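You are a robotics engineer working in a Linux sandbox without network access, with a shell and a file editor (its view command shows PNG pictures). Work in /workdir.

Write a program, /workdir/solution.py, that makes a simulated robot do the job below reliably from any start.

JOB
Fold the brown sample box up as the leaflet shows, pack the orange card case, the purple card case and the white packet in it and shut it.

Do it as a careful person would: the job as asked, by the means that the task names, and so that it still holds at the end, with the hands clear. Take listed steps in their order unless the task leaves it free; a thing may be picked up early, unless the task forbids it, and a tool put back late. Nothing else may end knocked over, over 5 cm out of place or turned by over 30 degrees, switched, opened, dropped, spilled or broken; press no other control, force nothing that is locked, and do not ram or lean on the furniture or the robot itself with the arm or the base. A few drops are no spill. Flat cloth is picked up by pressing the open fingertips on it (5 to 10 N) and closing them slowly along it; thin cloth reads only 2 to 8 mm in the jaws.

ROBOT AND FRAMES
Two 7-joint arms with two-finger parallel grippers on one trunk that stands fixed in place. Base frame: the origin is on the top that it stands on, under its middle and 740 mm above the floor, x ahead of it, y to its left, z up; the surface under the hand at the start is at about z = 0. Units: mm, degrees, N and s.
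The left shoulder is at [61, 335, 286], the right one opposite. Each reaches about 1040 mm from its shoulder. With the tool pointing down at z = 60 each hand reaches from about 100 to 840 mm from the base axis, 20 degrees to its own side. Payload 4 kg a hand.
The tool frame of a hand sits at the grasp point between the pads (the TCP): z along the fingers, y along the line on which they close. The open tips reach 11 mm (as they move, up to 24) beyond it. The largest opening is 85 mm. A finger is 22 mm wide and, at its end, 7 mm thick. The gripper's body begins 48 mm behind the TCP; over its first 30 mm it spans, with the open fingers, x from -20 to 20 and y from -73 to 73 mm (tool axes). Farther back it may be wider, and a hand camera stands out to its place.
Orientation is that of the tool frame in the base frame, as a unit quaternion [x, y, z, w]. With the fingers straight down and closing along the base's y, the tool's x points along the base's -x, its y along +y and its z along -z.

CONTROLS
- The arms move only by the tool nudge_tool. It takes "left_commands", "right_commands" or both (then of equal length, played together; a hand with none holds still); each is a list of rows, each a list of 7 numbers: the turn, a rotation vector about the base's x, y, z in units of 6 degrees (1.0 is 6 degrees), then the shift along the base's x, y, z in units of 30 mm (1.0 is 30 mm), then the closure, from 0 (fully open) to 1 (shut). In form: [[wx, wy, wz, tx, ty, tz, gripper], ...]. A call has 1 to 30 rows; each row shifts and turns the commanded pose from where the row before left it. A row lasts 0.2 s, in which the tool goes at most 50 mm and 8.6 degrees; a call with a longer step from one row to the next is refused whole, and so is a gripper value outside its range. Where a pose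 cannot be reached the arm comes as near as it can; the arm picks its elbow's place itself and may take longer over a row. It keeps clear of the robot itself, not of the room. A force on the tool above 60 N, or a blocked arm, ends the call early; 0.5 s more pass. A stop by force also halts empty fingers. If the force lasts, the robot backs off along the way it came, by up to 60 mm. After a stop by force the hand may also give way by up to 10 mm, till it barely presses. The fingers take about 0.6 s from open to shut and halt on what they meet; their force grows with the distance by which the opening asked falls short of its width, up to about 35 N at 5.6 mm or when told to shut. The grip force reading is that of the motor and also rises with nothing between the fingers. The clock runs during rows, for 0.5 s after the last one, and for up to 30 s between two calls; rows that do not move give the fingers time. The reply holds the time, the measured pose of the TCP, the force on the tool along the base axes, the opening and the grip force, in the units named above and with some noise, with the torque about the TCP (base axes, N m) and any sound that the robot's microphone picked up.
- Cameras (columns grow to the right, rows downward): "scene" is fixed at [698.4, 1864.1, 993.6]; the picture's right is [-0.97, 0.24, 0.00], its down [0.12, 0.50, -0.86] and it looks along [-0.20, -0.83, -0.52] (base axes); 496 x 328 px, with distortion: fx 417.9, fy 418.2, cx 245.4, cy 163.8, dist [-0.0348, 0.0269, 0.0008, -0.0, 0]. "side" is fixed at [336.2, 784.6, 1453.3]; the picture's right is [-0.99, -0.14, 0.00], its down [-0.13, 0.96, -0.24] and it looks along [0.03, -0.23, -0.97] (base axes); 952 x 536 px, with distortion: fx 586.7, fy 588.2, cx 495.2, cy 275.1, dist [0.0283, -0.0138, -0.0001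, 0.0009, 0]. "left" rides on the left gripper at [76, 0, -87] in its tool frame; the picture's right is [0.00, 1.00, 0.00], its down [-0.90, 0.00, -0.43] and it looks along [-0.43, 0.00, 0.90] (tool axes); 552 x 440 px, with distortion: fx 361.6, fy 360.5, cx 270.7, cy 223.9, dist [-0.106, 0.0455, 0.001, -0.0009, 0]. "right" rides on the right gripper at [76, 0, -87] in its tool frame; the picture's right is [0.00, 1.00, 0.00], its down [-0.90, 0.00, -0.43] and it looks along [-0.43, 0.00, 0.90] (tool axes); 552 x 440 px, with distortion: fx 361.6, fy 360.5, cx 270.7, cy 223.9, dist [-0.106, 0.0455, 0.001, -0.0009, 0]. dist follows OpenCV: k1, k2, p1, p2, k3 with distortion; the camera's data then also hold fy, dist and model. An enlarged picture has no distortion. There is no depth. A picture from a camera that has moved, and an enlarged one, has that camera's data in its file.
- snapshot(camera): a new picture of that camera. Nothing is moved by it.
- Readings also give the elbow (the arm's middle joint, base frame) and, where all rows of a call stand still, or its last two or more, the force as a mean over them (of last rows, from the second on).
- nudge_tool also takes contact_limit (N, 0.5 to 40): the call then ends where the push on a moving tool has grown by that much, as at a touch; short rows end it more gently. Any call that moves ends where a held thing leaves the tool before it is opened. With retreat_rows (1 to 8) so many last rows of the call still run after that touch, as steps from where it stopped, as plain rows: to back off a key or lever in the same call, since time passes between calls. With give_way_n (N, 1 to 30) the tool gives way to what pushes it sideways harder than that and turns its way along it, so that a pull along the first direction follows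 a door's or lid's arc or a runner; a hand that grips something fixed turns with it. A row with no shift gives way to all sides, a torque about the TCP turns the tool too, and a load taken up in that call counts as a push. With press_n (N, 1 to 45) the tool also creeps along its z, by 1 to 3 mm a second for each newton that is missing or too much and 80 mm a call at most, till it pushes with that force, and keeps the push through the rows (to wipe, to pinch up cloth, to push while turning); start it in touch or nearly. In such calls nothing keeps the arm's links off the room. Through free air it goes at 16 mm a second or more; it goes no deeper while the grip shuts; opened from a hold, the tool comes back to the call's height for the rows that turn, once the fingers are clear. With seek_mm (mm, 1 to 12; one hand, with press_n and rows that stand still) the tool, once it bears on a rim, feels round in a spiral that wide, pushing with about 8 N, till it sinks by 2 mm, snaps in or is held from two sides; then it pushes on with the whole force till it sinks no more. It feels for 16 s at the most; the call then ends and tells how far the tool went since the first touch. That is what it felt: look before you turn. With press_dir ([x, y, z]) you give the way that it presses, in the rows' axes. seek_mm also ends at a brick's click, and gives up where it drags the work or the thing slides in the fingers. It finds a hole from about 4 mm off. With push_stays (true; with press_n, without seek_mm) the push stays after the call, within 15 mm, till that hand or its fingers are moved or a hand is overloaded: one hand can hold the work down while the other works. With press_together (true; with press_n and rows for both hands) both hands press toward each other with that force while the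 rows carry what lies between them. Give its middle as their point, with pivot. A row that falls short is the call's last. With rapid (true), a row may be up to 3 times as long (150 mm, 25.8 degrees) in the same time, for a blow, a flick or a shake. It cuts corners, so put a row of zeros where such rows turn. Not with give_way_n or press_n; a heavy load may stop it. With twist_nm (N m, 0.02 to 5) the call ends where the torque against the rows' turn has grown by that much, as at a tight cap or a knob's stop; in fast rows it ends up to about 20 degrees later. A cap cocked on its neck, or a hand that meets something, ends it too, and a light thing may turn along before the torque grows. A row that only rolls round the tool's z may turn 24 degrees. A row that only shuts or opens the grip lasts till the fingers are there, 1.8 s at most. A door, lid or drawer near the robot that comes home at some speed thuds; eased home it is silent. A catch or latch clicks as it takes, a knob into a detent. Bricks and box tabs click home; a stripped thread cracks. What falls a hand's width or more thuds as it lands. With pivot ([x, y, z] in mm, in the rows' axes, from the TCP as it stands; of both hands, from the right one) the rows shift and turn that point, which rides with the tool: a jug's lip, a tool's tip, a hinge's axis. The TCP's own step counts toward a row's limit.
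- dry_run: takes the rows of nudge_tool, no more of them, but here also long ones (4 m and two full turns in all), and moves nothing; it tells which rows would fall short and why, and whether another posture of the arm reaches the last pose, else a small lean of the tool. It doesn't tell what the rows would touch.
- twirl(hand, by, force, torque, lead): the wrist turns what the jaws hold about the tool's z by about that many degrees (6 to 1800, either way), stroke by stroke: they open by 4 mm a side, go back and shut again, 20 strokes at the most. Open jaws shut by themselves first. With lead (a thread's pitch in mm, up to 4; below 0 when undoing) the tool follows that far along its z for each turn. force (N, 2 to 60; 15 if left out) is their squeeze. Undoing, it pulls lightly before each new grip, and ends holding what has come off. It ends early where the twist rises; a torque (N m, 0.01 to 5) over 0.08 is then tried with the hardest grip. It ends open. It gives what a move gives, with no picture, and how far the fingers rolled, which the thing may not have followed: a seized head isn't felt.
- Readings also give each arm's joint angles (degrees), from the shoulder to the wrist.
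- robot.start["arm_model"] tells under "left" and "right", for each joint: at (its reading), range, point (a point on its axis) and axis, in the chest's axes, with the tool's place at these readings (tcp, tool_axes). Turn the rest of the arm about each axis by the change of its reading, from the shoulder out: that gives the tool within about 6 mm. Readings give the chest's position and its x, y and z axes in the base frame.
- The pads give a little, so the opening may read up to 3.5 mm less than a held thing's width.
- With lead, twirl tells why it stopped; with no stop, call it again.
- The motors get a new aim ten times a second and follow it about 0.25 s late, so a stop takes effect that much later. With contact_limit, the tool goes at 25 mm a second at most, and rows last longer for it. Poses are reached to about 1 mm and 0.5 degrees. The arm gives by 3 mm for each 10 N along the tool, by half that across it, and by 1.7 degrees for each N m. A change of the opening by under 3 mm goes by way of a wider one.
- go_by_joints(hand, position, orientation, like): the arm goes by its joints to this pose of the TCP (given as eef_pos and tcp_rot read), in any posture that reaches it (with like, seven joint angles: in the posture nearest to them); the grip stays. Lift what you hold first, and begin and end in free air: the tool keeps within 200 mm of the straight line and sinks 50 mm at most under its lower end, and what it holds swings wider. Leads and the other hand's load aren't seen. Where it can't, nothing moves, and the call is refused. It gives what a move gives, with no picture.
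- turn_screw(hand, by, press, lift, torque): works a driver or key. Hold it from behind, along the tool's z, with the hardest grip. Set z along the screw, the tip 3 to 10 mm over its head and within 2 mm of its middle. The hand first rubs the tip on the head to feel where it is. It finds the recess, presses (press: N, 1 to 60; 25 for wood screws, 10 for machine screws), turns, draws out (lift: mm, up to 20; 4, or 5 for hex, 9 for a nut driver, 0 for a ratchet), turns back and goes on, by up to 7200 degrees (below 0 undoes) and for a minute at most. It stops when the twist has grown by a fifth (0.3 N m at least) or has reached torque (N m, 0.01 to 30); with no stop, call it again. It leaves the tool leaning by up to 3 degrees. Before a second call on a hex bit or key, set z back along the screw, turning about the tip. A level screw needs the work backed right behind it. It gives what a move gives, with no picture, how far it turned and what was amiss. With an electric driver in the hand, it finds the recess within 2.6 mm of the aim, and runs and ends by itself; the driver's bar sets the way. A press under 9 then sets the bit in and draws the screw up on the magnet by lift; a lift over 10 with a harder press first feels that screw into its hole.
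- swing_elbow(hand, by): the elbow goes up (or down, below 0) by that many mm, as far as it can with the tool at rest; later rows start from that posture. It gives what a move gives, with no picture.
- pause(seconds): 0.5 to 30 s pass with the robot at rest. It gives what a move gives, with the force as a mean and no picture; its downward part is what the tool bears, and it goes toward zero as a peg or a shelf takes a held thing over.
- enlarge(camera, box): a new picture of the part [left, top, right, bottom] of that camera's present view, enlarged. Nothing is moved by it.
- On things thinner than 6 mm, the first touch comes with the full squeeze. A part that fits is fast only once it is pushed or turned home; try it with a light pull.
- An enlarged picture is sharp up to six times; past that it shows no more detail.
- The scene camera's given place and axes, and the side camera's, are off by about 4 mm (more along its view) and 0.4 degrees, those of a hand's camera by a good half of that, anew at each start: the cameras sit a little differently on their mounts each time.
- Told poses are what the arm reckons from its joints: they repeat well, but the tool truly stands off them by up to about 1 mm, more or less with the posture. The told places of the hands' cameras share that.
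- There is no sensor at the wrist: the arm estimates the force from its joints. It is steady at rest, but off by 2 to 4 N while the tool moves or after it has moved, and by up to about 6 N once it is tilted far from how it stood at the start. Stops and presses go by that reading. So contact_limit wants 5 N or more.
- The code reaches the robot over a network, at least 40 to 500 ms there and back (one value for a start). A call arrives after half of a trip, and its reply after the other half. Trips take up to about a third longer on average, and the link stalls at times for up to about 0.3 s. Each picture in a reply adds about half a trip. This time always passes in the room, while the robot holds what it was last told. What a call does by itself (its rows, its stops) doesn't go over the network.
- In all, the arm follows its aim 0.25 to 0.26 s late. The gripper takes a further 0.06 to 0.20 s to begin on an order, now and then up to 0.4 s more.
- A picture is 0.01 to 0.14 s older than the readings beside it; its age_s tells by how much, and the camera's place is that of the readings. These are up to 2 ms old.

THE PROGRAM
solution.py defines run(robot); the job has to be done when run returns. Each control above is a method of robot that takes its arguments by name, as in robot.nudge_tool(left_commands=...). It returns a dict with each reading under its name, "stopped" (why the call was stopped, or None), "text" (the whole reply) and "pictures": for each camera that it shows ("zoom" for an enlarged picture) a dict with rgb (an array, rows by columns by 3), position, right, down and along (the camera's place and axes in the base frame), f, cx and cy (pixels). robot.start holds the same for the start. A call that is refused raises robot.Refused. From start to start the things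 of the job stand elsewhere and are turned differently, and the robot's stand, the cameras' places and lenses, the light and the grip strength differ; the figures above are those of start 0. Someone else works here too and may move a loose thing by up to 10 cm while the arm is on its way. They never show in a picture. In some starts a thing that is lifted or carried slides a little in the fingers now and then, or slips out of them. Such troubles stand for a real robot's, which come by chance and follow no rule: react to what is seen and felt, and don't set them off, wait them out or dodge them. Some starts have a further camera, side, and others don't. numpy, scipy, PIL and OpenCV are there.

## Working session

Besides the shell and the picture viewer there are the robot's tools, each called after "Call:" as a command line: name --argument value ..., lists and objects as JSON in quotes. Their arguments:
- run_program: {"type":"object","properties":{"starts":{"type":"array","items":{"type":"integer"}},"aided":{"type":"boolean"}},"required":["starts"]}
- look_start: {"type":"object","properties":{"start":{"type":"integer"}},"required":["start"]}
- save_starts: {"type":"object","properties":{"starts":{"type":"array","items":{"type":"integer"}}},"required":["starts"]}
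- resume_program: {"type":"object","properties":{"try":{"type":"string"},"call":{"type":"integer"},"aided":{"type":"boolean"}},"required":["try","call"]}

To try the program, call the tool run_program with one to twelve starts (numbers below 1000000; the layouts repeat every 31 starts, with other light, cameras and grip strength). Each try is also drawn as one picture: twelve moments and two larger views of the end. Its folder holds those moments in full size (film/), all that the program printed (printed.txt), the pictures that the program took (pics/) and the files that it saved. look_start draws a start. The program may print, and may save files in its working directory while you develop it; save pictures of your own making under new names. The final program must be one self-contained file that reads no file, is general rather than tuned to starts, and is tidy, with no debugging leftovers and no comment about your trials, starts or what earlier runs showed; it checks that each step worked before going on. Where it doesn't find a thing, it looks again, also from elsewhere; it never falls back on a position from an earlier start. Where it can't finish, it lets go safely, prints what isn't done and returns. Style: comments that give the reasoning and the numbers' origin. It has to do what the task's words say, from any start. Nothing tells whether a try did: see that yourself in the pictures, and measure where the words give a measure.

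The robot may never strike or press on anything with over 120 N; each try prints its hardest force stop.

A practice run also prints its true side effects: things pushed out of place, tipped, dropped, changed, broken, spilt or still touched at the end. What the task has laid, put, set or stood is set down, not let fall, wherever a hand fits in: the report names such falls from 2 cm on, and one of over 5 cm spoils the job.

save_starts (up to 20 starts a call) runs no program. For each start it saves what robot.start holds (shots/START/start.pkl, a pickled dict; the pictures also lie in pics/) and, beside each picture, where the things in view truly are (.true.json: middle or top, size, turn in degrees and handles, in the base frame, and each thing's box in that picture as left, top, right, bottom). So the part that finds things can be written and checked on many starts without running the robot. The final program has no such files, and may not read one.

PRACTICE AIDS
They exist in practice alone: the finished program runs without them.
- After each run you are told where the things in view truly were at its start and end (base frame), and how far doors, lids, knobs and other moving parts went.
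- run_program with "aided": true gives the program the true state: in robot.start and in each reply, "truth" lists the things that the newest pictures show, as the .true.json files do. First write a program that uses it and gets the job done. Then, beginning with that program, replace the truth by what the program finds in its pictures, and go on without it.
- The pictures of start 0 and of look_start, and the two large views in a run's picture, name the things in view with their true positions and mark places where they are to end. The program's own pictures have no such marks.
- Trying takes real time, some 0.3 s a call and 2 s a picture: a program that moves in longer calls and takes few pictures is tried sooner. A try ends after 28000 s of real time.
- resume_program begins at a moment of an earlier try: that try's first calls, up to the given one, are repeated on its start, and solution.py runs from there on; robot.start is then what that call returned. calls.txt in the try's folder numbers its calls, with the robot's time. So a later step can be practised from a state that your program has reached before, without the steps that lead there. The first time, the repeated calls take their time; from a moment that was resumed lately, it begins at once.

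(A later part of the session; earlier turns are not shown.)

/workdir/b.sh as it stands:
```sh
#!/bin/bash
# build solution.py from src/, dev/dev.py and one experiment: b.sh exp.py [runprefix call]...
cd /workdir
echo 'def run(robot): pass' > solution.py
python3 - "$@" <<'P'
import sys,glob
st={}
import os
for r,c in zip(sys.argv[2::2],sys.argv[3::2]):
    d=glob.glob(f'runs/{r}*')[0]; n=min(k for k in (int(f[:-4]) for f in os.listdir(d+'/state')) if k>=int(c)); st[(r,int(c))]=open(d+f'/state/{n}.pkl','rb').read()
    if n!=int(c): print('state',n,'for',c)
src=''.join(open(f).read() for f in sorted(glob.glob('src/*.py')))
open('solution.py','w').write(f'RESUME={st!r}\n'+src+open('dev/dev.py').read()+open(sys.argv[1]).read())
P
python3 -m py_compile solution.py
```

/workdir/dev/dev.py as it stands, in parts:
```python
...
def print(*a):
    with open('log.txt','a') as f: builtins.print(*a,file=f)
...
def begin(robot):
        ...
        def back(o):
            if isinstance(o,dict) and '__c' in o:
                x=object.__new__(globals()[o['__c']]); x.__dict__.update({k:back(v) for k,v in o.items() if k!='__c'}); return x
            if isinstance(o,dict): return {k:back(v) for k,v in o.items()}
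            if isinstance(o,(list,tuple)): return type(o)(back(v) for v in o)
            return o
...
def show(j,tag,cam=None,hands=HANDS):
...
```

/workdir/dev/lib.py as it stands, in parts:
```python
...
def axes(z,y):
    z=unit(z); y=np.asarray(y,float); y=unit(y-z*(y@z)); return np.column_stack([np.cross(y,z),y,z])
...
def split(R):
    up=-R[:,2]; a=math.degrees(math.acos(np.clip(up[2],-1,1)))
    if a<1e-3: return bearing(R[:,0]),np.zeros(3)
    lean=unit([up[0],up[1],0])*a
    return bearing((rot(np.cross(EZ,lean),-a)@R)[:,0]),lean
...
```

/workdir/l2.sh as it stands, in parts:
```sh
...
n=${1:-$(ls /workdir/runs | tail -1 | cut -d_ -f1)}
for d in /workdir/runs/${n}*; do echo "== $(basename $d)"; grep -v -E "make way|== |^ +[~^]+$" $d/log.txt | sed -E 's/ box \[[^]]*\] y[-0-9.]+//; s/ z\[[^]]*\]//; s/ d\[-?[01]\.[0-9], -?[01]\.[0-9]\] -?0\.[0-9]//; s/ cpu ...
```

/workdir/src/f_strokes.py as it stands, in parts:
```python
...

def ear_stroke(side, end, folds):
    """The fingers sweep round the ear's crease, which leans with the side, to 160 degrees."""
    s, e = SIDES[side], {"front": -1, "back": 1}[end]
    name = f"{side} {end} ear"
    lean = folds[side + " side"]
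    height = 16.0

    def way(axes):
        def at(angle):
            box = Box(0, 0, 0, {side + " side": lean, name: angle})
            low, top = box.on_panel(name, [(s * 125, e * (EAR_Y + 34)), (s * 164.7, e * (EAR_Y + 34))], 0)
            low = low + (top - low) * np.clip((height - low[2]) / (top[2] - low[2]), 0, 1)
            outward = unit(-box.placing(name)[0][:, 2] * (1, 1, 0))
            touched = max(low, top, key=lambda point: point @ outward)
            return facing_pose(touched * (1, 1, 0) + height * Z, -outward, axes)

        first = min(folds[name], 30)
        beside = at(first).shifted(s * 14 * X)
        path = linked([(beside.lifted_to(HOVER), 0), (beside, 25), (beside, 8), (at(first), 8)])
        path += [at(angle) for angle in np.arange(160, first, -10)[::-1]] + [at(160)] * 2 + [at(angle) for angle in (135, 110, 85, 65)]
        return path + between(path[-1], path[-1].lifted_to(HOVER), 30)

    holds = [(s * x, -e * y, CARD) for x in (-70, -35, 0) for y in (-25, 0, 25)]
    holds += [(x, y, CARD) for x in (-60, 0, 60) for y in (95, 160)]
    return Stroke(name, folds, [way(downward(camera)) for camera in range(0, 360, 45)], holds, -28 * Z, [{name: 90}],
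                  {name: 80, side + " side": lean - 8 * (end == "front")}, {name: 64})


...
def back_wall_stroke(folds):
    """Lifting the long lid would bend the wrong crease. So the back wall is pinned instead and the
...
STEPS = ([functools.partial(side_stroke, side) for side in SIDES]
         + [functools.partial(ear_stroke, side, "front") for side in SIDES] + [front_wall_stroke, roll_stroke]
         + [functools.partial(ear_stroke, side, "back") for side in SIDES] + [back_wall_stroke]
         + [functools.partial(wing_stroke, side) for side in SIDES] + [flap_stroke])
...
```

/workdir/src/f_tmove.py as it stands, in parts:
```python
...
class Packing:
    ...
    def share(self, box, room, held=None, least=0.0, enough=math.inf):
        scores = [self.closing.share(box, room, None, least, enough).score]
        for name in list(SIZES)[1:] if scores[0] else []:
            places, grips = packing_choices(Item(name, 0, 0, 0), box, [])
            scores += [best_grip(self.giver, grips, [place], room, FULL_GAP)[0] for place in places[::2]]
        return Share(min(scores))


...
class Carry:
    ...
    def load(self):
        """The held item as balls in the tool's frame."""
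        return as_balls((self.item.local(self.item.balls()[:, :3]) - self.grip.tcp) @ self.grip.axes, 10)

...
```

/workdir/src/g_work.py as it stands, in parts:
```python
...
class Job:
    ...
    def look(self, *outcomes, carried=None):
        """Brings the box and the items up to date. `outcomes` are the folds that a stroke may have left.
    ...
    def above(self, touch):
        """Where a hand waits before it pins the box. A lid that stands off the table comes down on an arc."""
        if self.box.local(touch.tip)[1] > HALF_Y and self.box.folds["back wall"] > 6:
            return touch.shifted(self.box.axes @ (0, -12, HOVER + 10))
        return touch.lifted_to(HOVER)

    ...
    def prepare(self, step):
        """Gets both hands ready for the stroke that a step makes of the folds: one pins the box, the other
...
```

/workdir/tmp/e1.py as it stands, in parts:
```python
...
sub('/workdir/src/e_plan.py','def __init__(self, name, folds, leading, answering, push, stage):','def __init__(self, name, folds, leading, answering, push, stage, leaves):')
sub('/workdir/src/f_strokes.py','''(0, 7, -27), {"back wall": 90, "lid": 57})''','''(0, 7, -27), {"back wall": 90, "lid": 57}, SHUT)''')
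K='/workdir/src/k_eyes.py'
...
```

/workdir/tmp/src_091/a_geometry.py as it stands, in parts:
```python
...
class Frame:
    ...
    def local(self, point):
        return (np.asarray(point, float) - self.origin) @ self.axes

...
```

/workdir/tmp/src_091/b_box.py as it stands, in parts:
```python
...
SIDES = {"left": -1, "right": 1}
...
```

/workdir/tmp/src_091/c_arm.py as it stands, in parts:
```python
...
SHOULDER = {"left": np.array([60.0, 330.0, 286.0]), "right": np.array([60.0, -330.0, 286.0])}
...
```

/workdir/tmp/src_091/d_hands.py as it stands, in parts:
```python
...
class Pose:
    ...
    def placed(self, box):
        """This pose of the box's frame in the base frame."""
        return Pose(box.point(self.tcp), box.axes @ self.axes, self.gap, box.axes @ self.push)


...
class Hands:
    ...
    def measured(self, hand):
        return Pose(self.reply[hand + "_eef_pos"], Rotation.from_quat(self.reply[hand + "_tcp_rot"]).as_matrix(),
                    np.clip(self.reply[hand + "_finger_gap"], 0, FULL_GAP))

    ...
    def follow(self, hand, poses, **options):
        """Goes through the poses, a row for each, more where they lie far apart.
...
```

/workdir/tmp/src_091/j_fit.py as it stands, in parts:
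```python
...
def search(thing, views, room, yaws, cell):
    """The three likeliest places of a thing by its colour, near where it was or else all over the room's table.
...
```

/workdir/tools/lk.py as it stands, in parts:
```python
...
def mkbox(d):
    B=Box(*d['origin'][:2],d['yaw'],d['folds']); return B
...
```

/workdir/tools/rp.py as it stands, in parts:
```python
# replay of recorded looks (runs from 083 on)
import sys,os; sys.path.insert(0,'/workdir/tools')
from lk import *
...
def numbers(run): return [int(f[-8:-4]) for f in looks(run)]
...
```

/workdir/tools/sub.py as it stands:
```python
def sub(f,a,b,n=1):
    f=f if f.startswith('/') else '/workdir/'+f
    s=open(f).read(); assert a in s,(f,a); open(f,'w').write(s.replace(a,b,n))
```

```bash
cd /workdir; grep -v -E "make way" runs/092_start113/log.txt | sed -E 's/ cpu [0-2]$//; s/ t=[0-9]+//' | awk '/step 4/{p=1} p' | cut -c1-190 | head -50
```

```text
[177] == step 4
[185] look d[0.2, -0.7] 0.0 box [385.9, 322.1] y-17.9 
[190] look d[0.1, 0.1] 0.1 box [386.0, 322.2] y-17.9  f[-1, 7, 33]
[190]    plan front wall 28 worker right cam 5 hold [70, 35, 5] z[-0.0, -0.24, -0.97]
[196] look d[-0.1, -0.1] -0.1 box [385.9, 322.1] y-18.0 FW=51 WT=21 f[-2, 7, 33]
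[196] == step 5
[196] -- slide to [381, 273] y18 by left at [122, 0, 16]
[204] look d[0.2, -0.4] -0.1 box [385.9, 321.7] y-18.1 
[212] look d[-0.7, 0.3] -0.0 box [380.2, 273.0] y18.1 FW=47 WT=25
[219] look d[0.4, 0.5] 0.1 box [380.4, 273.6] y18.2 RS=84
[224] look d[0.1, 0.1] 0.0 box [380.4, 273.7] y18.2  f[-2, -10, 42]
[224]    plan inner wall 15 worker right cam 90 hold [0, 185, 6] z[-0.24, 0.0, -0.97]
[231] look d[-0.0, -0.0] -0.0 box [380.4, 273.7] y18.2 WT=50 IW=58 LS=84 LFE=90 RFE=90 f[-1, -12, 41] cpu 4
[231] == step 5
[237] look d[0.1, 0.2] -0.0 box [380.4, 273.9] y18.2  f[0, -11, 40]
[237]    plan inner wall 16 worker right cam 90 hold [0, 185, 6] z[-0.24, 0.0, -0.97]
[244] look d[0.1, 0.3] 0.0 box [380.4, 274.1] y18.2 FW=39 IW=61 LFE=80 RFE=82 f[-1, -11, 42] cpu 3
[244] == step 5
[250] look d[-0.0, 0.2] 0.0 box [380.3, 274.3] y18.2  f[-2, -10, 41]
[250]    plan inner wall 10 worker right cam 90 hold [0, 185, 6] z[-0.24, 0.0, -0.97]
[257] look d[0.0, 0.3] -0.0 box [380.2, 274.6] y18.2  f[0, -9, 42] cpu 3
[257] == step 5
[263] look d[0.0, 0.2] 0.0 box [380.2, 274.8] y18.2  f[-1, -9, 43]
[263]    plan inner wall 10 worker right cam 90 hold [0, 185, 6] z[-0.24, 0.0, -0.97]
[270] look d[0.1, 0.2] 0.0 box [380.1, 275.0] y18.2  f[1, -9, 42] cpu 3
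[270] == step 5
[276] look d[-0.0, 0.1] 0.0 box [380.1, 275.1] y18.2  f[0, -8, 42]
[276]    plan inner wall 9 worker right cam 90 hold [0, 185, 6] z[-0.24, 0.0, -0.97]
[283] look d[-0.0, 0.1] -0.0 box [380.1, 275.2] y18.2  f[-3, -9, 41] cpu 3
Starting afresh, since the inner wall would not fold.
[286]    RETIRE left
[287]    RETIRE right
[288]    RETIRE left
[289]    RETIRE right
[294] look d[-0.1, -0.0] 0.0 box [379.9, 275.1] y18.3 
[294] == step 5
[300] look d[-0.1, 0.0] -0.0 box [379.9, 275.1] y18.2 
[305] look d[0.0, 0.1] -0.0 box [379.9, 275.2] y18.2  f[-2, -10, 40]
[305]    plan inner wall 7 worker right cam 90 hold [0, 140, 6] z[-0.17, -0.17, -0.97]
[312] look d[-0.0, 0.2] -0.0 box [379.8, 275.3] y18.2  f[-1, -9, 41] cpu 4
[312] == step 5
[318] look d[0.1, 0.2] 0.0 box [379.9, 275.5] y18.2  f[-1, -9, 41]
[318]    plan inner wall 9 worker right cam 90 hold [0, 140, 6] z[-0.17, -0.17, -0.97]
[325] look d[0.0, 0.1] 0.0 box [379.9, 275.6] y18.3  f[-2, -10, 40] cpu 4
[325] == step 5
[325] -- slide to [414, 253] y42 by left at [122, 0, 16]
[338] look d[-0.2, 0.3] -0.0 box [379.6, 275.9] y18.2 RFE=80
[346] look d[-0.3, 0.3] -0.1 box [413.7, 252.9] y41.6 IW=64
[353] look d[0.1, 0.1] 0.0 box [413.7, 253.0] y41.7 
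[358] look d[0.1, -0.0] -0.0 box [413.8, 253.0] y41.7 IW=60 f[1, -9, 36]
```

```bash
cd /workdir; cat > tmp/c9.py <<'E'
import sys; sys.path.insert(0,'/workdir/tools')
from rp import *
import glob,re
for d in sorted(glob.glob('/workdir/runs/09[12]_*')):
    run=os.path.basename(d); L=open(d+'/log.txt').read().splitlines()
    for i,l in enumerate(L):
        if 'plan back wall' in l or ('plan' in l and '102,' in l.split('hold')[-1]):
            n=int(l[1:l.index(']')]); m=min(k for k in numbers(run) if k>n)
            D=pickle.load(open(f'{d}/looks/{m:04d}.pkl','rb')); T=D['true']['folds']; A=D['after']['box']['folds']; b=D['prior']['box']
            S=pickle.load(open(f'{d}/state/{n+2}.pkl','rb')) if os.path.exists(f'{d}/state/{n+2}.pkl') else None
            B=mkbox(b); w=l.split('worker ')[1].split()[0]; p=back(S[1])[w]
            print(run[4:],n,l.split('plan')[1].replace('back wall ','')[:70],'| side',int(np.sign(B.local(p.tip)[0])),'z',(p.axes[:,2]@B.axes).round(2),'r%.0f'%np.linalg.norm((p.tip-SHOULDER[w])[:2]),'| true',[round(T[k],1) for k in('floor','back wall','lid')],'est',[round(A[k],1) for k in('back wall','lid')])
E
timeout 300 python3 tmp/c9.py
```

```text
Traceback (most recent call last):
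  File "/workdir/tmp/c9.py", line 11, in <module>
    B=mkbox(b); w=l.split('worker ')[1].split()[0]; p=back(S[1])[w]
                                                           ~^^^
TypeError: 'NoneType' object is not subscriptable
```

```bash
cd /workdir; sed -n 210,222p runs/092_start110/calls.txt; ls runs/092_start110/state | sort -n | awk '$1>205 && $1<225' | tr '\n' ' '; sed -i 's/{n+2}/{n+1}/g' tmp/c9.py; timeout 300 python3 tmp/c9.py
```

```text
210 392.6 s enlarge
211 393.3 s snapshot
212 394.0 s snapshot
213 394.6 s enlarge
214 403.2 s nudge_tool
215 405.0 s nudge_tool
216 405.4 s enlarge
217 406.1 s snapshot
218 406.7 s snapshot
219 407.4 s enlarge
220 409.9 s nudge_tool
221 411.1 s nudge_tool
222 412.2 s nudge_tool
208.pkl 213.pkl 214.pkl 219.pkl 220.pkl 221.pkl start63 362  20 worker left cam 90 hold [45, 102, 6] z[-0.17, -0.17, -0.97] cpu 1 | side -1 z [ 0.    0.26 -0.97] r384 | true [0.0, 6.9, 1.2] est [np.float64(6.1), np.float64(1.8)]
start64 243  25 worker left cam -90 hold [-45, 102, 6] z[0.17, 0.17, -0.97] cpu 1 | side 1 z [-0.    0.5  -0.86] r446 | true [0.0, 7.2, 0.7] est [np.float64(7.9), np.float64(0.2)]
start67 271  25 worker right cam -90 hold [45, 102, 11] z[-0.0, -0.64, -0.77] cpu  | side 1 z [ 0.    0.5  -0.87] r482 | true [0.0, 6.9, 1.1] est [np.float64(6.7), np.float64(1.3)]
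start70 254  28 worker right cam -90 hold [-45, 102, 9] z[0.33, -0.33, -0.88] cpu  | side 1 z [ 0.    0.5  -0.87] r549 | true [0.0, 6.6, 1.3] est [np.float64(5.2), np.float64(2.8)]
start71 281  17 worker left cam 90 hold [45, 102, 7] z[-0.64, 0.0, -0.77] cpu 1 | side -1 z [-0.01  0.5  -0.86] r567 | true [0.0, 5.6, 1.0] est [np.float64(5.5), np.float64(1.5)]
start71 294  21 worker left cam 90 hold [45, 102, 7] z[-0.64, 0.0, -0.77] cpu 0 | side -1 z [ 0.    0.5  -0.87] r568 | true [0.0, 6.7, 0.8] est [np.float64(6.5), np.float64(1.6)]
start76 283  13 worker right cam 90 hold [45, 102, 6] z[-0.17, 0.17, -0.97] cpu 1 | side -1 z [-0. -0. -1.] r331 | true [0.0, 7.1, 0.5] est [np.float64(6.2), np.float64(2.0)]
start77 326  25 worker left cam -90 hold [-45, 102, 6] z[0.0, 0.24, -0.97] cpu 1 | side 1 z [ 0.01  0.5  -0.87] r475 | true [0.0, 8.0, 0.6] est [np.float64(7.5), np.float64(0.8)]
start78 287  21 worker left cam 90 hold [45, 102, 9] z[-0.47, 0.0, -0.88] cpu 1 | side -1 z [-0.    0.5  -0.87] r538 | true [0.0, 6.7, 0.7] est [np.float64(6.0), np.float64(1.7)]
start81 210  23 worker left cam 90 hold [45, 102, 3] z[0.0, 0.0, -1.0] cpu 1 | side -1 z [-0.    0.26 -0.97] r380 | true [0.0, 7.7, 0.7] est [np.float64(6.9), np.float64(1.5)]
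start84 251  17 worker left cam 90 hold [45, 102, 7] z[-0.64, 0.0, -0.77] cpu 1 | side -1 z [-0.01  0.5  -0.86] r568 | true [0.0, 5.5, 0.8] est [np.float64(5.6), np.float64(1.0)]
start84 265  21 worker left cam 90 hold [45, 102, 7] z[-0.64, 0.0, -0.77] cpu 0 | side -1 z [-0.    0.5  -0.87] r567 | true [0.0, 6.1, 1.0] est [np.float64(6.0), np.float64(1.8)]
start89 297  20 worker left cam 90 hold [45, 102, 6] z[-0.17, -0.17, -0.97] cpu 1 | side -1 z [-0.    0.26 -0.97] r384 | true [0.0, 8.5, 1.1] est [np.float64(7.4), np.float64(2.5)]
start100 337  17 worker left cam 90 hold [45, 102, 7] z[-0.64, 0.0, -0.77] cpu 1 | side -1 z [ 0.    0.49 -0.87] r589 | true [0.0, -0.0, 0.0] est [np.float64(-0.8), np.float64(0.6)]
start100 356  16 worker left cam 90 hold [45, 102, 7] z[-0.64, 0.0, -0.77] cpu 1 | side -1 z [ 0.    0.48 -0.88] r593 | true [0.0, -0.0, 0.1] est [np.float64(-0.9), np.float64(0.9)]
start100 376  14 worker left cam 90 hold [0, 102, 6] z[0.0, 0.24, -0.97] cpu 1 | side 1 z [ 0.    0.26 -0.96] r359 | true [0.0, 5.4, 0.7] est [np.float64(4.0), np.float64(1.6)]
start103 221  28 worker right cam -90 hold [-45, 102, 9] z[0.33, -0.33, -0.88] cpu  | side 1 z [-0.    0.5  -0.87] r550 | true [0.0, 4.6, 1.8] est [np.float64(4.6), np.float64(2.1)]
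start103 233  36 worker right cam -90 hold [-45, 102, 9] z[0.33, -0.33, -0.88] cpu  | side 1 z [ 0.01  0.5  -0.86] r551 | true [0.0, 6.0, 4.3] est [np.float64(6.4), np.float64(4.1)]
start104 253  28 worker right cam -90 hold [-45, 102, 9] z[0.33, -0.33, -0.88] cpu  | side 1 z [-0.    0.5  -0.87] r551 | true [0.0, 0.2, 3.0] est [np.float64(1.8), np.float64(2.4)]
start104 265  36 worker right cam -90 hold [-45, 102, 9] z[0.33, -0.33, -0.88] cpu  | side 1 z [ 0.01  0.5  -0.87] r552 | true [0.0, -0.2, 3.9] est [np.float64(2.2), np.float64(2.7)]
start104 277  36 worker right cam -90 hold [-45, 102, 9] z[0.33, -0.33, -0.88] cpu  | side 1 z [-0.    0.5  -0.86] r553 | true [0.0, -0.2, 4.2] est [np.float64(2.8), np.float64(2.5)]
start106 220  13 worker left cam 90 hold [45, 102, 7] z[-0.64, 0.0, -0.77] cpu 1 | side -1 z [-0.    0.5  -0.87] r575 | true [0.0, 5.4, 0.7] est [np.float64(5.8), np.float64(0.7)]
start106 233  19 worker left cam 90 hold [45, 102, 7] z[-0.64, 0.0, -0.77] cpu 1 | side -1 z [ 0.    0.5  -0.87] r578 | true [0.0, 6.7, 0.7] est [np.float64(7.0), np.float64(0.8)]
start110 213  20 worker right cam -90 hold [45, 102, 7] z[0.0, 0.64, -0.77] cpu 1 | side -1 z [-0.    0.26 -0.97] r575 | true [0.0, 1.8, 0.6] est [np.float64(2.9), np.float64(0.1)]
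start110 226  29 worker right cam -90 hold [45, 102, 7] z[0.0, 0.64, -0.77] cpu 0 | side -1 z [-0.    0.26 -0.97] r572 | true [0.0, 3.1, 0.5] est [np.float64(3.3), np.float64(0.7)]
start110 244  29 worker right cam -90 hold [45, 102, 7] z[0.0, 0.64, -0.77] cpu 1 | side -1 z [-0.    0.26 -0.97] r567 | true [0.0, 3.7, 0.5] est [np.float64(4.3), np.float64(0.3)]
start111 258  30 worker right cam -90 hold [-45, 102, 6] z[0.17, -0.17, -0.97] cpu  | side 1 z [-0.01  0.5  -0.87] r569 | true [0.0, 6.3, 1.4] est [np.float64(6.3), np.float64(1.5)]
start114 288  22 worker left cam 90 hold [0, 102, 6] z[-0.47, 0.0, -0.88] cpu 1 | side -1 z [-0.    0.5  -0.87] r522 | true [0.0, 8.1, 0.6] est [np.float64(7.3), np.float64(1.5)]
start116 227  17 worker left cam 90 hold [45, 102, 7] z[-0.64, 0.0, -0.77] cpu 1 | side -1 z [ 0.    0.5  -0.86] r570 | true [0.0, 5.4, 0.9] est [np.float64(4.8), np.float64(1.4)]
start116 240  20 worker left cam 90 hold [45, 102, 7] z[-0.64, 0.0, -0.77] cpu 1 | side -1 z [-0.    0.49 -0.87] r572 | true [0.0, 6.1, 0.8] est [np.float64(5.4), np.float64(1.5)]
start117 323  28 worker right cam -90 hold [0, 102, 9] z[0.33, -0.33, -0.88] cpu 1 | side 1 z [ 0.    0.5  -0.87] r568 | true [0.0, 7.9, 1.3] est [np.float64(7.7), np.float64(1.5)]
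start66 222  17 worker left cam 90 hold [45, 102, 7] z[-0.64, 0.0, -0.77] cpu 1 | side -1 z [-0.    0.5  -0.87] r569 | true [0.0, 5.6, 0.8] est [np.float64(5.0), np.float64(1.4)]
start66 236  21 worker left cam 90 hold [45, 102, 7] z[-0.64, 0.0, -0.77] cpu 0 | side -1 z [-0.    0.5  -0.86] r569 | true [0.0, 6.2, 0.9] est [np.float64(5.9), np.float64(1.6)]
start76 308  13 worker right cam 90 hold [45, 102, 6] z[-0.17, 0.17, -0.97] cpu 1 | side -1 z [ 0. -0. -1.] r330 | true [0.0, 8.5, 0.4] est [np.float64(7.7), np.float64(1.7)]
```

```bash
cd /workdir; cat > dev/t1.py <<'E'
LIMIT=1500
def main(robot):
    j=begin(robot); H=j.hands
    u=back_wall_stroke(j.box.folds); plan=u.share(j.box,j.room,j.held)
    print(plan.worker,plan.score,j.box.local(j.held[1].tip),(j.box.axes.T@j.held[1].axes).round(2))
    way=[p.placed(j.box) for p in plan.legs[0]]; w=plan.worker
    for i in range(0,len(way),2):
        r=H.follow(w,way[i:i+2]); p=way[i:i+2][-1]; m=H.measured(w)
        show(j,f"{i+2} aim {j.box.local(p.tip).round().tolist()} lean {np.degrees(np.arcsin(j.box.axes[:,1]@p.axes[:,2])):.0f}/{np.degrees(np.arcsin(j.box.axes[:,1]@m.axes[:,2])):.0f} {r}",'side' if i%4==0 else 'scene')
E
./b.sh dev/t1.py 092_start110 213
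```

```text
(no output)
```

Call:
resume_program --try "092_start110" --call 213 --aided true

```text
start 110: the program ran to its end; ended at 433 s after 38 calls; force stops 0; side effects: samples back is still touched; picture: runs/093_start110/film.png
truly, at the start (base frame, mm): brown sample box middle [257.0, 13.0, 2.0], turned 168.0 degrees; orange card case middle [498.0, -321.0, 9.0], turned -63.0 degrees; brown sample box inside top [256.0, 12.0, 3.0], turned 168.0 degrees; purple card case middle [379.0, -474.0, 9.0], turned 141.0 degrees; white packet middle [294.0, -393.0, 10.0], turned -14.0 degrees; brown sample box left side middle [397.0, -17.0, 2.0], turned to 0.0 degrees (shut 90.0, open 0.0); brown sample box left front ear middle [418.0, 77.0, 2.0], turned to -0.0 degrees (shut 90.0, open 0.0); brown sample box left back ear middle [377.0, -109.0, 2.0], turned to 0.0 degrees (shut 90.0, open 0.0); brown sample box front wall middle [277.0, 106.0, 2.0], turned to -0.0 degrees (shut 90.0, open 0.0); brown sample box back wall middle [236.0, -79.0, 2.0], turned to -0.0 degrees (shut 90.0, open 0.0); brown sample box wall top middle [282.0, 131.0, 2.0], turned to -0.0 degrees (shut 90.0, open 0.0); brown sample box inner wall middle [288.0, 156.0, 2.0], turned to -0.0 degrees (shut 90.0, open 0.0); brown sample box left lid wing middle [348.0, -197.0, 2.0], turned to 0.0 degrees (shut 90.0, open 0.0); brown sample box lid middle [217.0, -166.0, 2.0], turned to -0.0 degrees (shut 90.0, open 0.0); brown sample box right side middle [116.0, 44.0, 2.0], turned to 0.0 degrees (shut 90.0, open 0.0); brown sample box right front ear middle [137.0, 139.0, 2.0], turned to -0.0 degrees (shut 90.0, open 0.0)
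truly, at the end (base frame, mm): brown sample box middle [418.0, -27.0, 5.0], turned -178.0 degrees; orange card case middle [516.0, -441.0, 9.0], turned -78.0 degrees; brown sample box inside top [418.0, -29.0, 6.0], turned -178.0 degrees; purple card case middle [379.0, -474.0, 9.0], turned 141.0 degrees; white packet middle [294.0, -393.0, 10.0], turned -14.0 degrees; brown sample box back wall middle [422.0, -122.0, 1.0], turned to 2.9 degrees (shut 90.0, open 0.0); brown sample box right back ear middle [325.0, -104.0, 24.0], turned to 83.2 degrees (shut 90.0, open 0.0); brown sample box left side middle [540.0, -24.0, 28.0], turned to 89.0 degrees (shut 90.0, open 0.0); brown sample box left front ear middle [508.0, 43.0, 31.0], turned to 89.6 degrees (shut 90.0, open 0.0); brown sample box lid middle [425.0, -211.0, 2.0], turned to 0.5 degrees (shut 90.0, open 0.0); brown sample box right side middle [296.0, -34.0, 28.0], turned to 89.9 degrees (shut 90.0, open 0.0); brown sample box left back ear middle [518.0, -97.0, 24.0], turned to 79.8 degrees (shut 90.0, open 0.0); brown sample box right lid wing middle [292.0, -219.0, 3.0], turned to 1.5 degrees (shut 90.0, open 0.0); brown sample box wall top middle [415.0, 39.0, 54.0], turned to 87.2 degrees (shut 90.0, open 0.0); brown sample box inner wall middle [415.0, 36.0, 32.0], turned to 91.9 degrees (shut 90.0, open 0.0); brown sample box front wall middle [415.0, 43.0, 31.0], turned to 89.3 degrees (shut 90.0, open 0.0)
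truly, parts that move: brown sample box left side turns from 90 (shut) to 0 (open) degrees: 0 at the start, 0 to 147 on the way, 89 at the end; brown sample box left front ear turns from 90 (shut) to 0 (open) degrees: -0 at the start, -33.4 to 133.9 on the way, 89.6 at the end; brown sample box left back ear turns from 90 (shut) to 0 (open) degrees: 0 at the start, -33.4 to 139.2 on the way, 79.8 at the end; brown sample box front wall turns from 90 (shut) to 0 (open) degrees: -0 at the start, -0 to 89.7 on the way, 89.3 at the end; brown sample box back wall turns from 90 (shut) to 0 (open) degrees: -0 at the start, -0.6 to 23 on the way, 2.9 at the end; brown sample box wall top turns from 90 (shut) to 0 (open) degrees: -0 at the start, -0 to 87.4 on the way, 87.2 at the end; brown sample box inner wall turns from 90 (shut) to 0 (open) degrees: -0 at the start, -0 to 106.9 on the way, 91.9 at the end; brown sample box left lid wing turns from 90 (shut) to 0 (open) degrees: 0 at the start, 0 to 0.3 on the way, 0.3 at the end
```

```bash
cd /workdir; d=$(ls -d runs/* | tail -1); echo $d; sed -E 's/ t=[0-9]+//; s/ (FW|WT|IW|LS|RS|LFE|RFE)=[-0-9]+//g' $d/log.txt | cut -c1-230
```

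```text
runs/093_start110
resume ('092_start110', 213)
right 27.280573147087342 [ 45.06977484 101.9262503    7.04956194] [[ 1.    0.   -0.  ]
 [ 0.   -0.77  0.64]
 [ 0.   -0.64 -0.77]]
[215] 2 aim [-122.0, -5.0, 57.0] lean 15/15 None box [420.4, -26.4] y-177.0 LBE=80 RBE=84 | l [46.1, 100.8, 5.8] f[4, 0, 34] | r [-121.8, -4.6, 56.3] f[-1, -1, 1] g30.0
[217] 4 aim [-122.0, -5.0, 20.0] lean 15/15 None box [420.4, -26.4] y-177.0 LBE=80 RBE=84 | l [46.1, 100.8, 5.8] f[4, 0, 33] | r [-122.0, -4.4, 20.5] f[-1, 0, 3] g30.0
[219] 6 aim [-121.0, -5.0, 20.0] lean 15/15 None box [420.4, -26.4] y-177.0 LBE=80 RBE=84 | l [46.1, 100.9, 5.9] f[4, 0, 33] | r [-121.6, -4.3, 20.1] f[0, -2, 2] g2.8
[221] 8 aim [-121.0, -5.0, 20.0] lean 15/15 None box [420.4, -26.4] y-177.0 LBE=80 RBE=84 | l [46.1, 100.9, 5.9] f[4, 0, 33] | r [-121.6, -4.3, 20.1] f[0, -2, 2] g2.8
[223] 10 aim [-121.0, -3.0, 28.0] lean 9/9 None box [420.3, -26.6] y-177.0 TILT6 BW=6 LBE=80 RBE=84 | l [46.0, 100.9, 5.9] f[4, 0, 33] | r [-121.6, -2.2, 27.4] f[0, 1, -1] g2.8
[225] 12 aim [-122.0, 4.0, 43.0] lean -3/-3 None box [420.3, -26.6] y-177.0 TILT17 BW=17 LBE=80 RBE=83 | l [46.1, 100.9, 5.9] f[4, 0, 33] | r [-121.8, 4.5, 41.7] f[-2, -1, -1] g2.8
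[227] 14 aim [-122.0, 14.0, 56.0] lean -15/-14 None box [421.5, -28.5] y-178.0 TILT21 BW=22 LBE=80 RBE=83 | l [46.3, 102.6, 6.9] f[5, 4, 37] | r [-122.3, 12.0, 51.6] f[-4, -6, -8] g3.1
[229] 16 aim [-122.0, 27.0, 66.0] lean -27/-26 None box [424.0, -32.5] y180.0 TILT23 BW=22 LBE=80 RBE=83 RW=2 | l [46.9, 105.8, 8.9] f[6, 8, 41] | r [-122.4, 21.2, 61.8] f[-3, -12, -11] g3.6
[231] 18 aim [-122.0, 42.0, 74.0] lean -39/-38 None box [427.7, -39.6] y177.0 TILT23 BW=23 LBE=80 RBE=83 RW=3 | l [45.4, 110.4, 10.9] f[3, 16, 40] | r [-122.8, 33.7, 70.3] f[-3, -16, -11] g5.3
[233] 20 aim [-121.0, 34.0, 71.0] lean -33/-34 None box [426.5, -37.5] y178.0 TILT20 BW=20 LBE=80 RBE=83 RW=3 | l [45.4, 109.1, 10.6] f[2, 12, 38] | r [-122.5, 28.9, 65.9] f[-2, -10, -11] g4.8
[235] 22 aim [-121.0, 20.0, 61.0] lean -21/-22 None box [422.0, -32.5] y-180.0 TILT19 BW=19 LBE=80 RBE=83 RW=2 | l [45.8, 105.4, 8.1] f[5, 6, 37] | r [-120.9, 18.5, 57.7] f[0, -4, -10] g3.6
[237] 24 aim [-122.0, 9.0, 50.0] lean -9/-9 None box [418.5, -28.5] y-178.0 TILT16 BW=16 LBE=80 RBE=83 RW=2 | l [46.3, 103.1, 6.1] f[5, 2, 33] | r [-120.0, 9.8, 48.0] f[4, 0, -10] g3.1
[239] 26 aim [-122.0, 1.0, 36.0] lean 3/2 None box [418.5, -28.5] y-178.0 TILT6 BW=6 LBE=80 RBE=83 RW=2 | l [46.0, 102.2, 5.6] f[4, 0, 33] | r [-119.5, 1.6, 36.3] f[5, 2, -4] g3.1
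[241] 28 aim [-121.0, -5.0, 20.0] lean 15/15 None box [418.0, -27.6] y-177.8 LBE=80 RBE=83 RW=2 | l [45.9, 101.9, 5.6] f[4, 0, 33] | r [-119.8, -2.4, 27.9] f[6, 7, 8] g2.8
[243] 30 aim [-122.0, -5.0, 20.0] lean 15/14 None box [418.5, -27.5] y-178.0 TILT3 BW=3 LBE=80 RBE=83 RW=2 | l [45.8, 101.7, 5.6] f[3, 0, 34] | r [-119.6, -2.2, 30.4] f[1, 0, 0] g30.0
[245] 32 aim [-122.0, -5.0, 39.0] lean 15/15 None box [418.5, -27.5] y-178.0 TILT3 BW=3 LBE=80 RBE=83 RW=2 | l [45.8, 101.7, 5.6] f[3, 0, 35] | r [-121.2, -4.7, 38.6] f[0, 0, 0] g30.0
[247] 34 aim [-122.0, -5.0, 75.0] lean 15/15 None box [418.5, -27.5] y-178.0 TILT3 BW=3 LBE=80 RBE=83 RW=2 | l [45.8, 101.7, 5.6] f[3, 0, 35] | r [-121.8, -5.3, 75.5] f[1, 0, 1] g30.0
```

```bash
cd /workdir; cat > tmp/c10.py <<'E'
import sys; sys.path.insert(0,'/workdir/tools')
from rp import *
import glob,re
for d in sorted(glob.glob('/workdir/runs/09[12]_*')):
    run=os.path.basename(d); L=open(d+'/log.txt').read().splitlines(); o=run[4:]
    for i,l in enumerate(L):
        if 'plan back wall' in l or ('plan' in l and '102,' in l.split('hold')[-1]):
            n=int(l[1:l.index(']')]); m=min(k for k in numbers(run) if k>n)
            D0=pickle.load(open(f'{d}/looks/{n:04d}.pkl','rb')); T0=D0['true']['folds']; E=D0['after']['box']['folds']
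            D=pickle.load(open(f'{d}/looks/{m:04d}.pkl','rb')); T=D['true']['folds']
            P=[x for x in L[:i] if 'plan' in x][-2:]
            print(o,'ears',[round(T0[k+' back ear']) for k in SIDES],'est',[round(E[k+' back ear']) for k in SIDES],'->',[round(float(T[k]),1) for k in('back wall','lid')],[re.search(r'worker \w+ cam -?\d+',x).group(0)[7:] for x in P]); break
E
timeout 300 python3 tmp/c10.py
```

```text
start63 ears [80, 85] est [78, 84] -> [6.9, 1.2] ['left cam 180', 'right cam -135']
start64 ears [79, 79] est [78, 78] -> [7.2, 0.7] ['right cam 45', 'left cam -45']
start67 ears [84, 83] est [83, 82] -> [6.9, 1.1] ['left cam 135', 'left cam -135']
start70 ears [81, 84] est [80, 82] -> [6.6, 1.3] ['left cam 180', 'left cam -90']
start71 ears [80, 83] est [78, 82] -> [5.6, 1.0] ['left cam 180', 'left cam -135']
start76 ears [84, 81] est [82, 80] -> [7.1, 0.5] ['left cam 135', 'left cam 180']
start77 ears [81, 80] est [77, 78] -> [8.0, 0.6] ['right cam 45', 'left cam -45']
start78 ears [80, 82] est [78, 80] -> [6.7, 0.7] ['left cam 180', 'left cam -135']
start81 ears [84, 84] est [82, 82] -> [7.7, 0.7] ['left cam 135', 'right cam -135']
start84 ears [81, 84] est [79, 82] -> [5.5, 0.8] ['left cam 180', 'left cam -135']
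start89 ears [84, 84] est [82, 83] -> [8.5, 1.1] ['left cam 135', 'right cam -135']
start100 ears [80, 83] est [79, 96] -> [-0.0, 0.0] ['left cam 180', 'left cam -135']
start103 ears [80, 84] est [79, 83] -> [4.6, 1.8] ['left cam -135', 'left cam -90']
start104 ears [79, 80] est [78, 78] -> [0.2, 3.0] ['left cam -135', 'right cam 0']
start106 ears [84, 84] est [82, 82] -> [5.4, 0.7] ['left cam 135', 'left cam -135']
start110 ears [80, 84] est [78, 81] -> [1.8, 0.6] ['right cam 180', 'left cam 90']
start111 ears [79, 81] est [77, 79] -> [6.3, 1.4] ['left cam -135', 'right cam 0']
start114 ears [83, 84] est [82, 81] -> [8.1, 0.6] ['left cam 135', 'left cam 45']
start116 ears [81, 83] est [80, 82] -> [5.4, 0.9] ['left cam 180', 'left cam -135']
start117 ears [84, 83] est [83, 82] -> [7.9, 1.3] ['left cam 135', 'left cam -90']
start66 ears [83, 84] est [81, 82] -> [5.6, 0.8] ['left cam 135', 'left cam -135']
start76 ears [84, 81] est [81, 80] -> [8.5, 0.4] ['left cam 135', 'left cam 180']
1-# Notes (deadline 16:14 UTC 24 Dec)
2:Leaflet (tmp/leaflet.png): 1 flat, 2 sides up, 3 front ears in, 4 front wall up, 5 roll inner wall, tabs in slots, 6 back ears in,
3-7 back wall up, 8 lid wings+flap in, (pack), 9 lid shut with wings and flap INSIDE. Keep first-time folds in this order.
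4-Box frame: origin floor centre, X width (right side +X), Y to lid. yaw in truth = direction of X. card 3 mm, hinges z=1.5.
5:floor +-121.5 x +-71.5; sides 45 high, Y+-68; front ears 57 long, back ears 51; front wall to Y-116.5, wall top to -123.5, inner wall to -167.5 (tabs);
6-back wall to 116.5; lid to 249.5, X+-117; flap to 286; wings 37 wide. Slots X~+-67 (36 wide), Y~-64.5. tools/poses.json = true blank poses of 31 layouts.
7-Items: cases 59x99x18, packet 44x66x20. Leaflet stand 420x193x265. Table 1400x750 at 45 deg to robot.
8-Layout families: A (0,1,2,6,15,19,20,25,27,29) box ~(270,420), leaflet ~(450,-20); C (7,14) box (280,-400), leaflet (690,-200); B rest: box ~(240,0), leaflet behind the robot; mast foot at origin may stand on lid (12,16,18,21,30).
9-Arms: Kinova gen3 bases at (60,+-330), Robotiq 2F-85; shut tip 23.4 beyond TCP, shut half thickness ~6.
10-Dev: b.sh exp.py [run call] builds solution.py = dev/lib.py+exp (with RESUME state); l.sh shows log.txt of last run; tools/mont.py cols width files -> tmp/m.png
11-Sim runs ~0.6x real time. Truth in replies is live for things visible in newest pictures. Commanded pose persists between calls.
--
```

```bash
cd /workdir; cat > tmp/e3.py <<'E'
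import sys; sys.path.insert(0,'/workdir/tools')
from sub import sub
F='/workdir/src/f_strokes.py'
sub(F,'''    """The fingers sweep round the ear's crease, which leans with the side, to 160 degrees."""
''','''    """The fingers sweep round the ear's crease, which leans with the side. A back ear is pressed nearly flat,
    so that it comes to rest square: one that overhangs the back wall's crease jams that wall."""
''')
sub(F,'''    height = 16.0

    def way(axes):
        def at(angle):
''','''    height = 16.0
    furthest, force, leaves, least = (160, 0, 80, 64) if end == "front" else BACK_EAR

    def way(axes):
        def at(angle, push=0.0):
''')
sub(F,'''+ height * Z, -outward, axes)''','''+ height * Z, -outward, axes, -push * outward)''')
sub(F,'''        path += [at(angle) for angle in np.arange(160, first, -10)[::-1]] + [at(160)] * 2 + [at(angle) for angle in (135, 110, 85, 65)]
''','''        path += [at(angle, force * (angle > 120)) for angle in np.arange(furthest, first, -10)[::-1]] + [at(furthest, force)] * 2
        path += [at(angle) for angle in (*range(furthest - 25, 80, -25), 65)]
''')
sub(F,'''{name: 80, side + " side": lean - 8 * (end == "front")}, {name: 64})''','''{name: leaves, side + " side": lean - 8 * (end == "front")}, {name: least})''')
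sub(F,'''def ear_stroke(''','''BACK_EAR = 172, 5, 89, 85


def ear_stroke(''')
E
python3 tmp/e3.py; cat > dev/t2.py <<'E'
LIMIT=1500
def steps(j,w,way,lo,hi,n=2):
    H=j.hands; H.follow(w,way[:lo])
    for i in range(lo,hi,n):
        r=H.follow(w,way[i:min(i+n,hi)]); p=way[i:min(i+n,hi)][-1]
        show(j,f"{i+n} aim {j.box.local(p.tip).round().tolist()} {r}",'side')
    H.follow(w,way[hi:]); show(j,'done','side')
def main(robot):
    j=begin(robot); H=j.hands
    for j.step in (6,7):
        j.settle=lambda u:None
        u,plan=j.prepare(STEPS[j.step]); way=[p.placed(j.box) for p in plan.legs[0]]
        k=max(i for i,p in enumerate(way) if p.push.any())
        steps(j,plan.worker,way,k-6,k+1); j.look(u.leaves)
    u,plan=j.prepare(STEPS[8]); way=[p.placed(j.box) for p in plan.legs[0]]
    steps(j,plan.worker,way,10,20); j.look(u.leaves)
E
./b.sh dev/t2.py 092_start110 213
```

```text
(no output)
```

Call:
resume_program --try "092_start110" --call 213 --aided true

```text
start 110: the program ran to its end; ended at 398 s after 4 calls; force stops 0; side effects: samples back is still touched; picture: runs/094_start110/film.png
truly, at the start (base frame, mm): brown sample box middle [257.0, 13.0, 2.0], turned 168.0 degrees; orange card case middle [498.0, -321.0, 9.0], turned -63.0 degrees; brown sample box inside top [256.0, 12.0, 3.0], turned 168.0 degrees; purple card case middle [379.0, -474.0, 9.0], turned 141.0 degrees; white packet middle [294.0, -393.0, 10.0], turned -14.0 degrees; brown sample box left side middle [397.0, -17.0, 2.0], turned to 0.0 degrees (shut 90.0, open 0.0); brown sample box left front ear middle [418.0, 77.0, 2.0], turned to -0.0 degrees (shut 90.0, open 0.0); brown sample box left back ear middle [377.0, -109.0, 2.0],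 turned to 0.0 degrees (shut 90.0, open 0.0); brown sample box front wall middle [277.0, 106.0, 2.0], turned to -0.0 degrees (shut 90.0, open 0.0); brown sample box back wall middle [236.0, -79.0, 2.0], turned to -0.0 degrees (shut 90.0, open 0.0); brown sample box wall top middle [282.0, 131.0, 2.0], turned to -0.0 degrees (shut 90.0, open 0.0); brown sample box inner wall middle [288.0, 156.0, 2.0], turned to -0.0 degrees (shut 90.0, open 0.0); brown sample box left lid wing middle [348.0, -197.0, 2.0], turned to 0.0 degrees (shut 90.0, open 0.0); brown sample box lid middle [217.0, -166.0, 2.0], turned to -0.0 degrees (shut 90.0, open 0.0); brown sample box right side middle [116.0, 44.0, 2.0], turned to 0.0 degrees (shut 90.0, open 0.0); brown sample box right front ear middle [137.0, 139.0, 2.0], turned to -0.0 degrees (shut 90.0, open 0.0)
truly, at the end (base frame, mm): brown sample box middle [420.0, -26.0, 2.0], turned -177.0 degrees; orange card case middle [516.0, -441.0, 9.0], turned -78.0 degrees; brown sample box inside top [420.0, -28.0, 3.0], turned -177.0 degrees; purple card case middle [379.0, -474.0, 9.0], turned 141.0 degrees; white packet middle [294.0, -393.0, 10.0], turned -14.0 degrees; brown sample box back wall middle [425.0, -120.0, 2.0], turned to 0.1 degrees (shut 90.0, open 0.0); brown sample box right back ear middle [328.0, -102.0, 24.0], turned to 83.6 degrees (shut 90.0, open 0.0); brown sample box left side middle [542.0, -20.0, 24.0], turned to 90.3 degrees (shut 90.0, open 0.0); brown sample box left front ear middle [509.0, 47.0, 24.0], turned to 89.6 degrees (shut 90.0, open 0.0); brown sample box lid middle [430.0, -209.0, 2.0], turned to 0.0 degrees (shut 90.0, open 0.0); brown sample box right side middle [299.0, -33.0, 24.0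], turned to 89.9 degrees (shut 90.0, open 0.0); brown sample box left back ear middle [520.0, -94.0, 24.0], turned to 80.2 degrees (shut 90.0, open 0.0); brown sample box right lid wing middle [296.0, -219.0, 2.0], turned to 0.2 degrees (shut 90.0, open 0.0); brown sample box wall top middle [417.0, 42.0, 47.0], turned to 87.4 degrees (shut 90.0, open 0.0); brown sample box inner wall middle [417.0, 38.0, 25.0], turned to 91.7 degrees (shut 90.0, open 0.0); brown sample box front wall middle [417.0, 46.0, 24.0], turned to 89.3 degrees (shut 90.0, open 0.0)
truly, parts that move: brown sample box left side turns from 90 (shut) to 0 (open) degrees: 0 at the start, 0 to 90.3 on the way, 90.3 at the end; brown sample box left front ear turns from 90 (shut) to 0 (open) degrees: -0 at the start, -0 to 89.6 on the way, 89.6 at the end; brown sample box left back ear turns from 90 (shut) to 0 (open) degrees: 0 at the start, 0 to 80.2 on the way, 80.2 at the end; brown sample box front wall turns from 90 (shut) to 0 (open) degrees: -0 at the start, -0 to 89.3 on the way, 89.3 at the end; brown sample box back wall turns from 90 (shut) to 0 (open) degrees: -0 at the start, -0 to 0.1 on the way, 0.1 at the end; brown sample box wall top turns from 90 (shut) to 0 (open) degrees: -0 at the start, -0 to 87.4 on the way, 87.4 at the end; brown sample box inner wall turns from 90 (shut) to 0 (open) degrees: -0 at the start, -0 to 91.7 on the way, 91.7 at the end; brown sample box left lid wing turns from 90 (shut) to 0 (open) degrees: 0 at the start, 0 to 0 on the way, 0 at the end
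```

```bash
cd /workdir; d=$(ls -d runs/* | tail -1); echo $d; sed -E 's/ t=[0-9]+//; s/ (FW|WT|IW|LS|RS|LFE|RFE)=[-0-9]+//g' $d/log.txt | cut -c1-200
```

```text
runs/094_start110
resume ('092_start110', 213)
[213] == step 6
[hand], 0), (touch.shifted(4 * Z), 6), (self.above(touch), 25)])[1:])
    ~~~~~~~~~~~~~~~~~^^^^^^^^^^^^^^^^^^^^^^^^^^^^^^^^^^^^^^^^^^^^^^^^^^^^^^^^^^^^^^^^^^^^^^^^^^^^^^^^^^^^^^^^^^^^^^^^^^^
  File "solution.py", line 626, in follow
    reply = self.call("nudge_tool", **{hand + "_commands": rows}, **options)
  File "solution.py", line 2489, in call
    if name not in('snapshot','enlarge'): save_state()
                                          ~~~~~~~~~~^^
  File "solution.py", line 2507, in save_state
    pickle.dump((NCALL[0],plain(j.hands.aim),{**d,"__eyes":eyes_state(j.eyes),"__lead":j.hands.lead,"__clicks":j.hands.clicks}),open('state/%d.pkl'%NCALL[0],'wb'))
    ~~~~~~~~~~~^^^^^^^^^^^^^^^^^^^^^^^^^^^^^^^^^^^^^^^^^^^^^^^^^^^^^^^^^^^^^^^^^^^^^^^^^^^^^^^^^^^^^^^^^^^^^^^^^^^^^^^^^^^^^^^^^^^^^^^^^^^^^^^^^^^^^^^^^^^^^^^^^^^^
AttributeError: Can't get local object 'main.<locals>.<lambda>'
```

```bash
cd /workdir; sed -i 's/j.settle=lambda u:None/Job.settle=lambda j,u:None/' dev/t2.py; ./b.sh dev/t2.py 092_start110 213
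```

```text
(no output)
```

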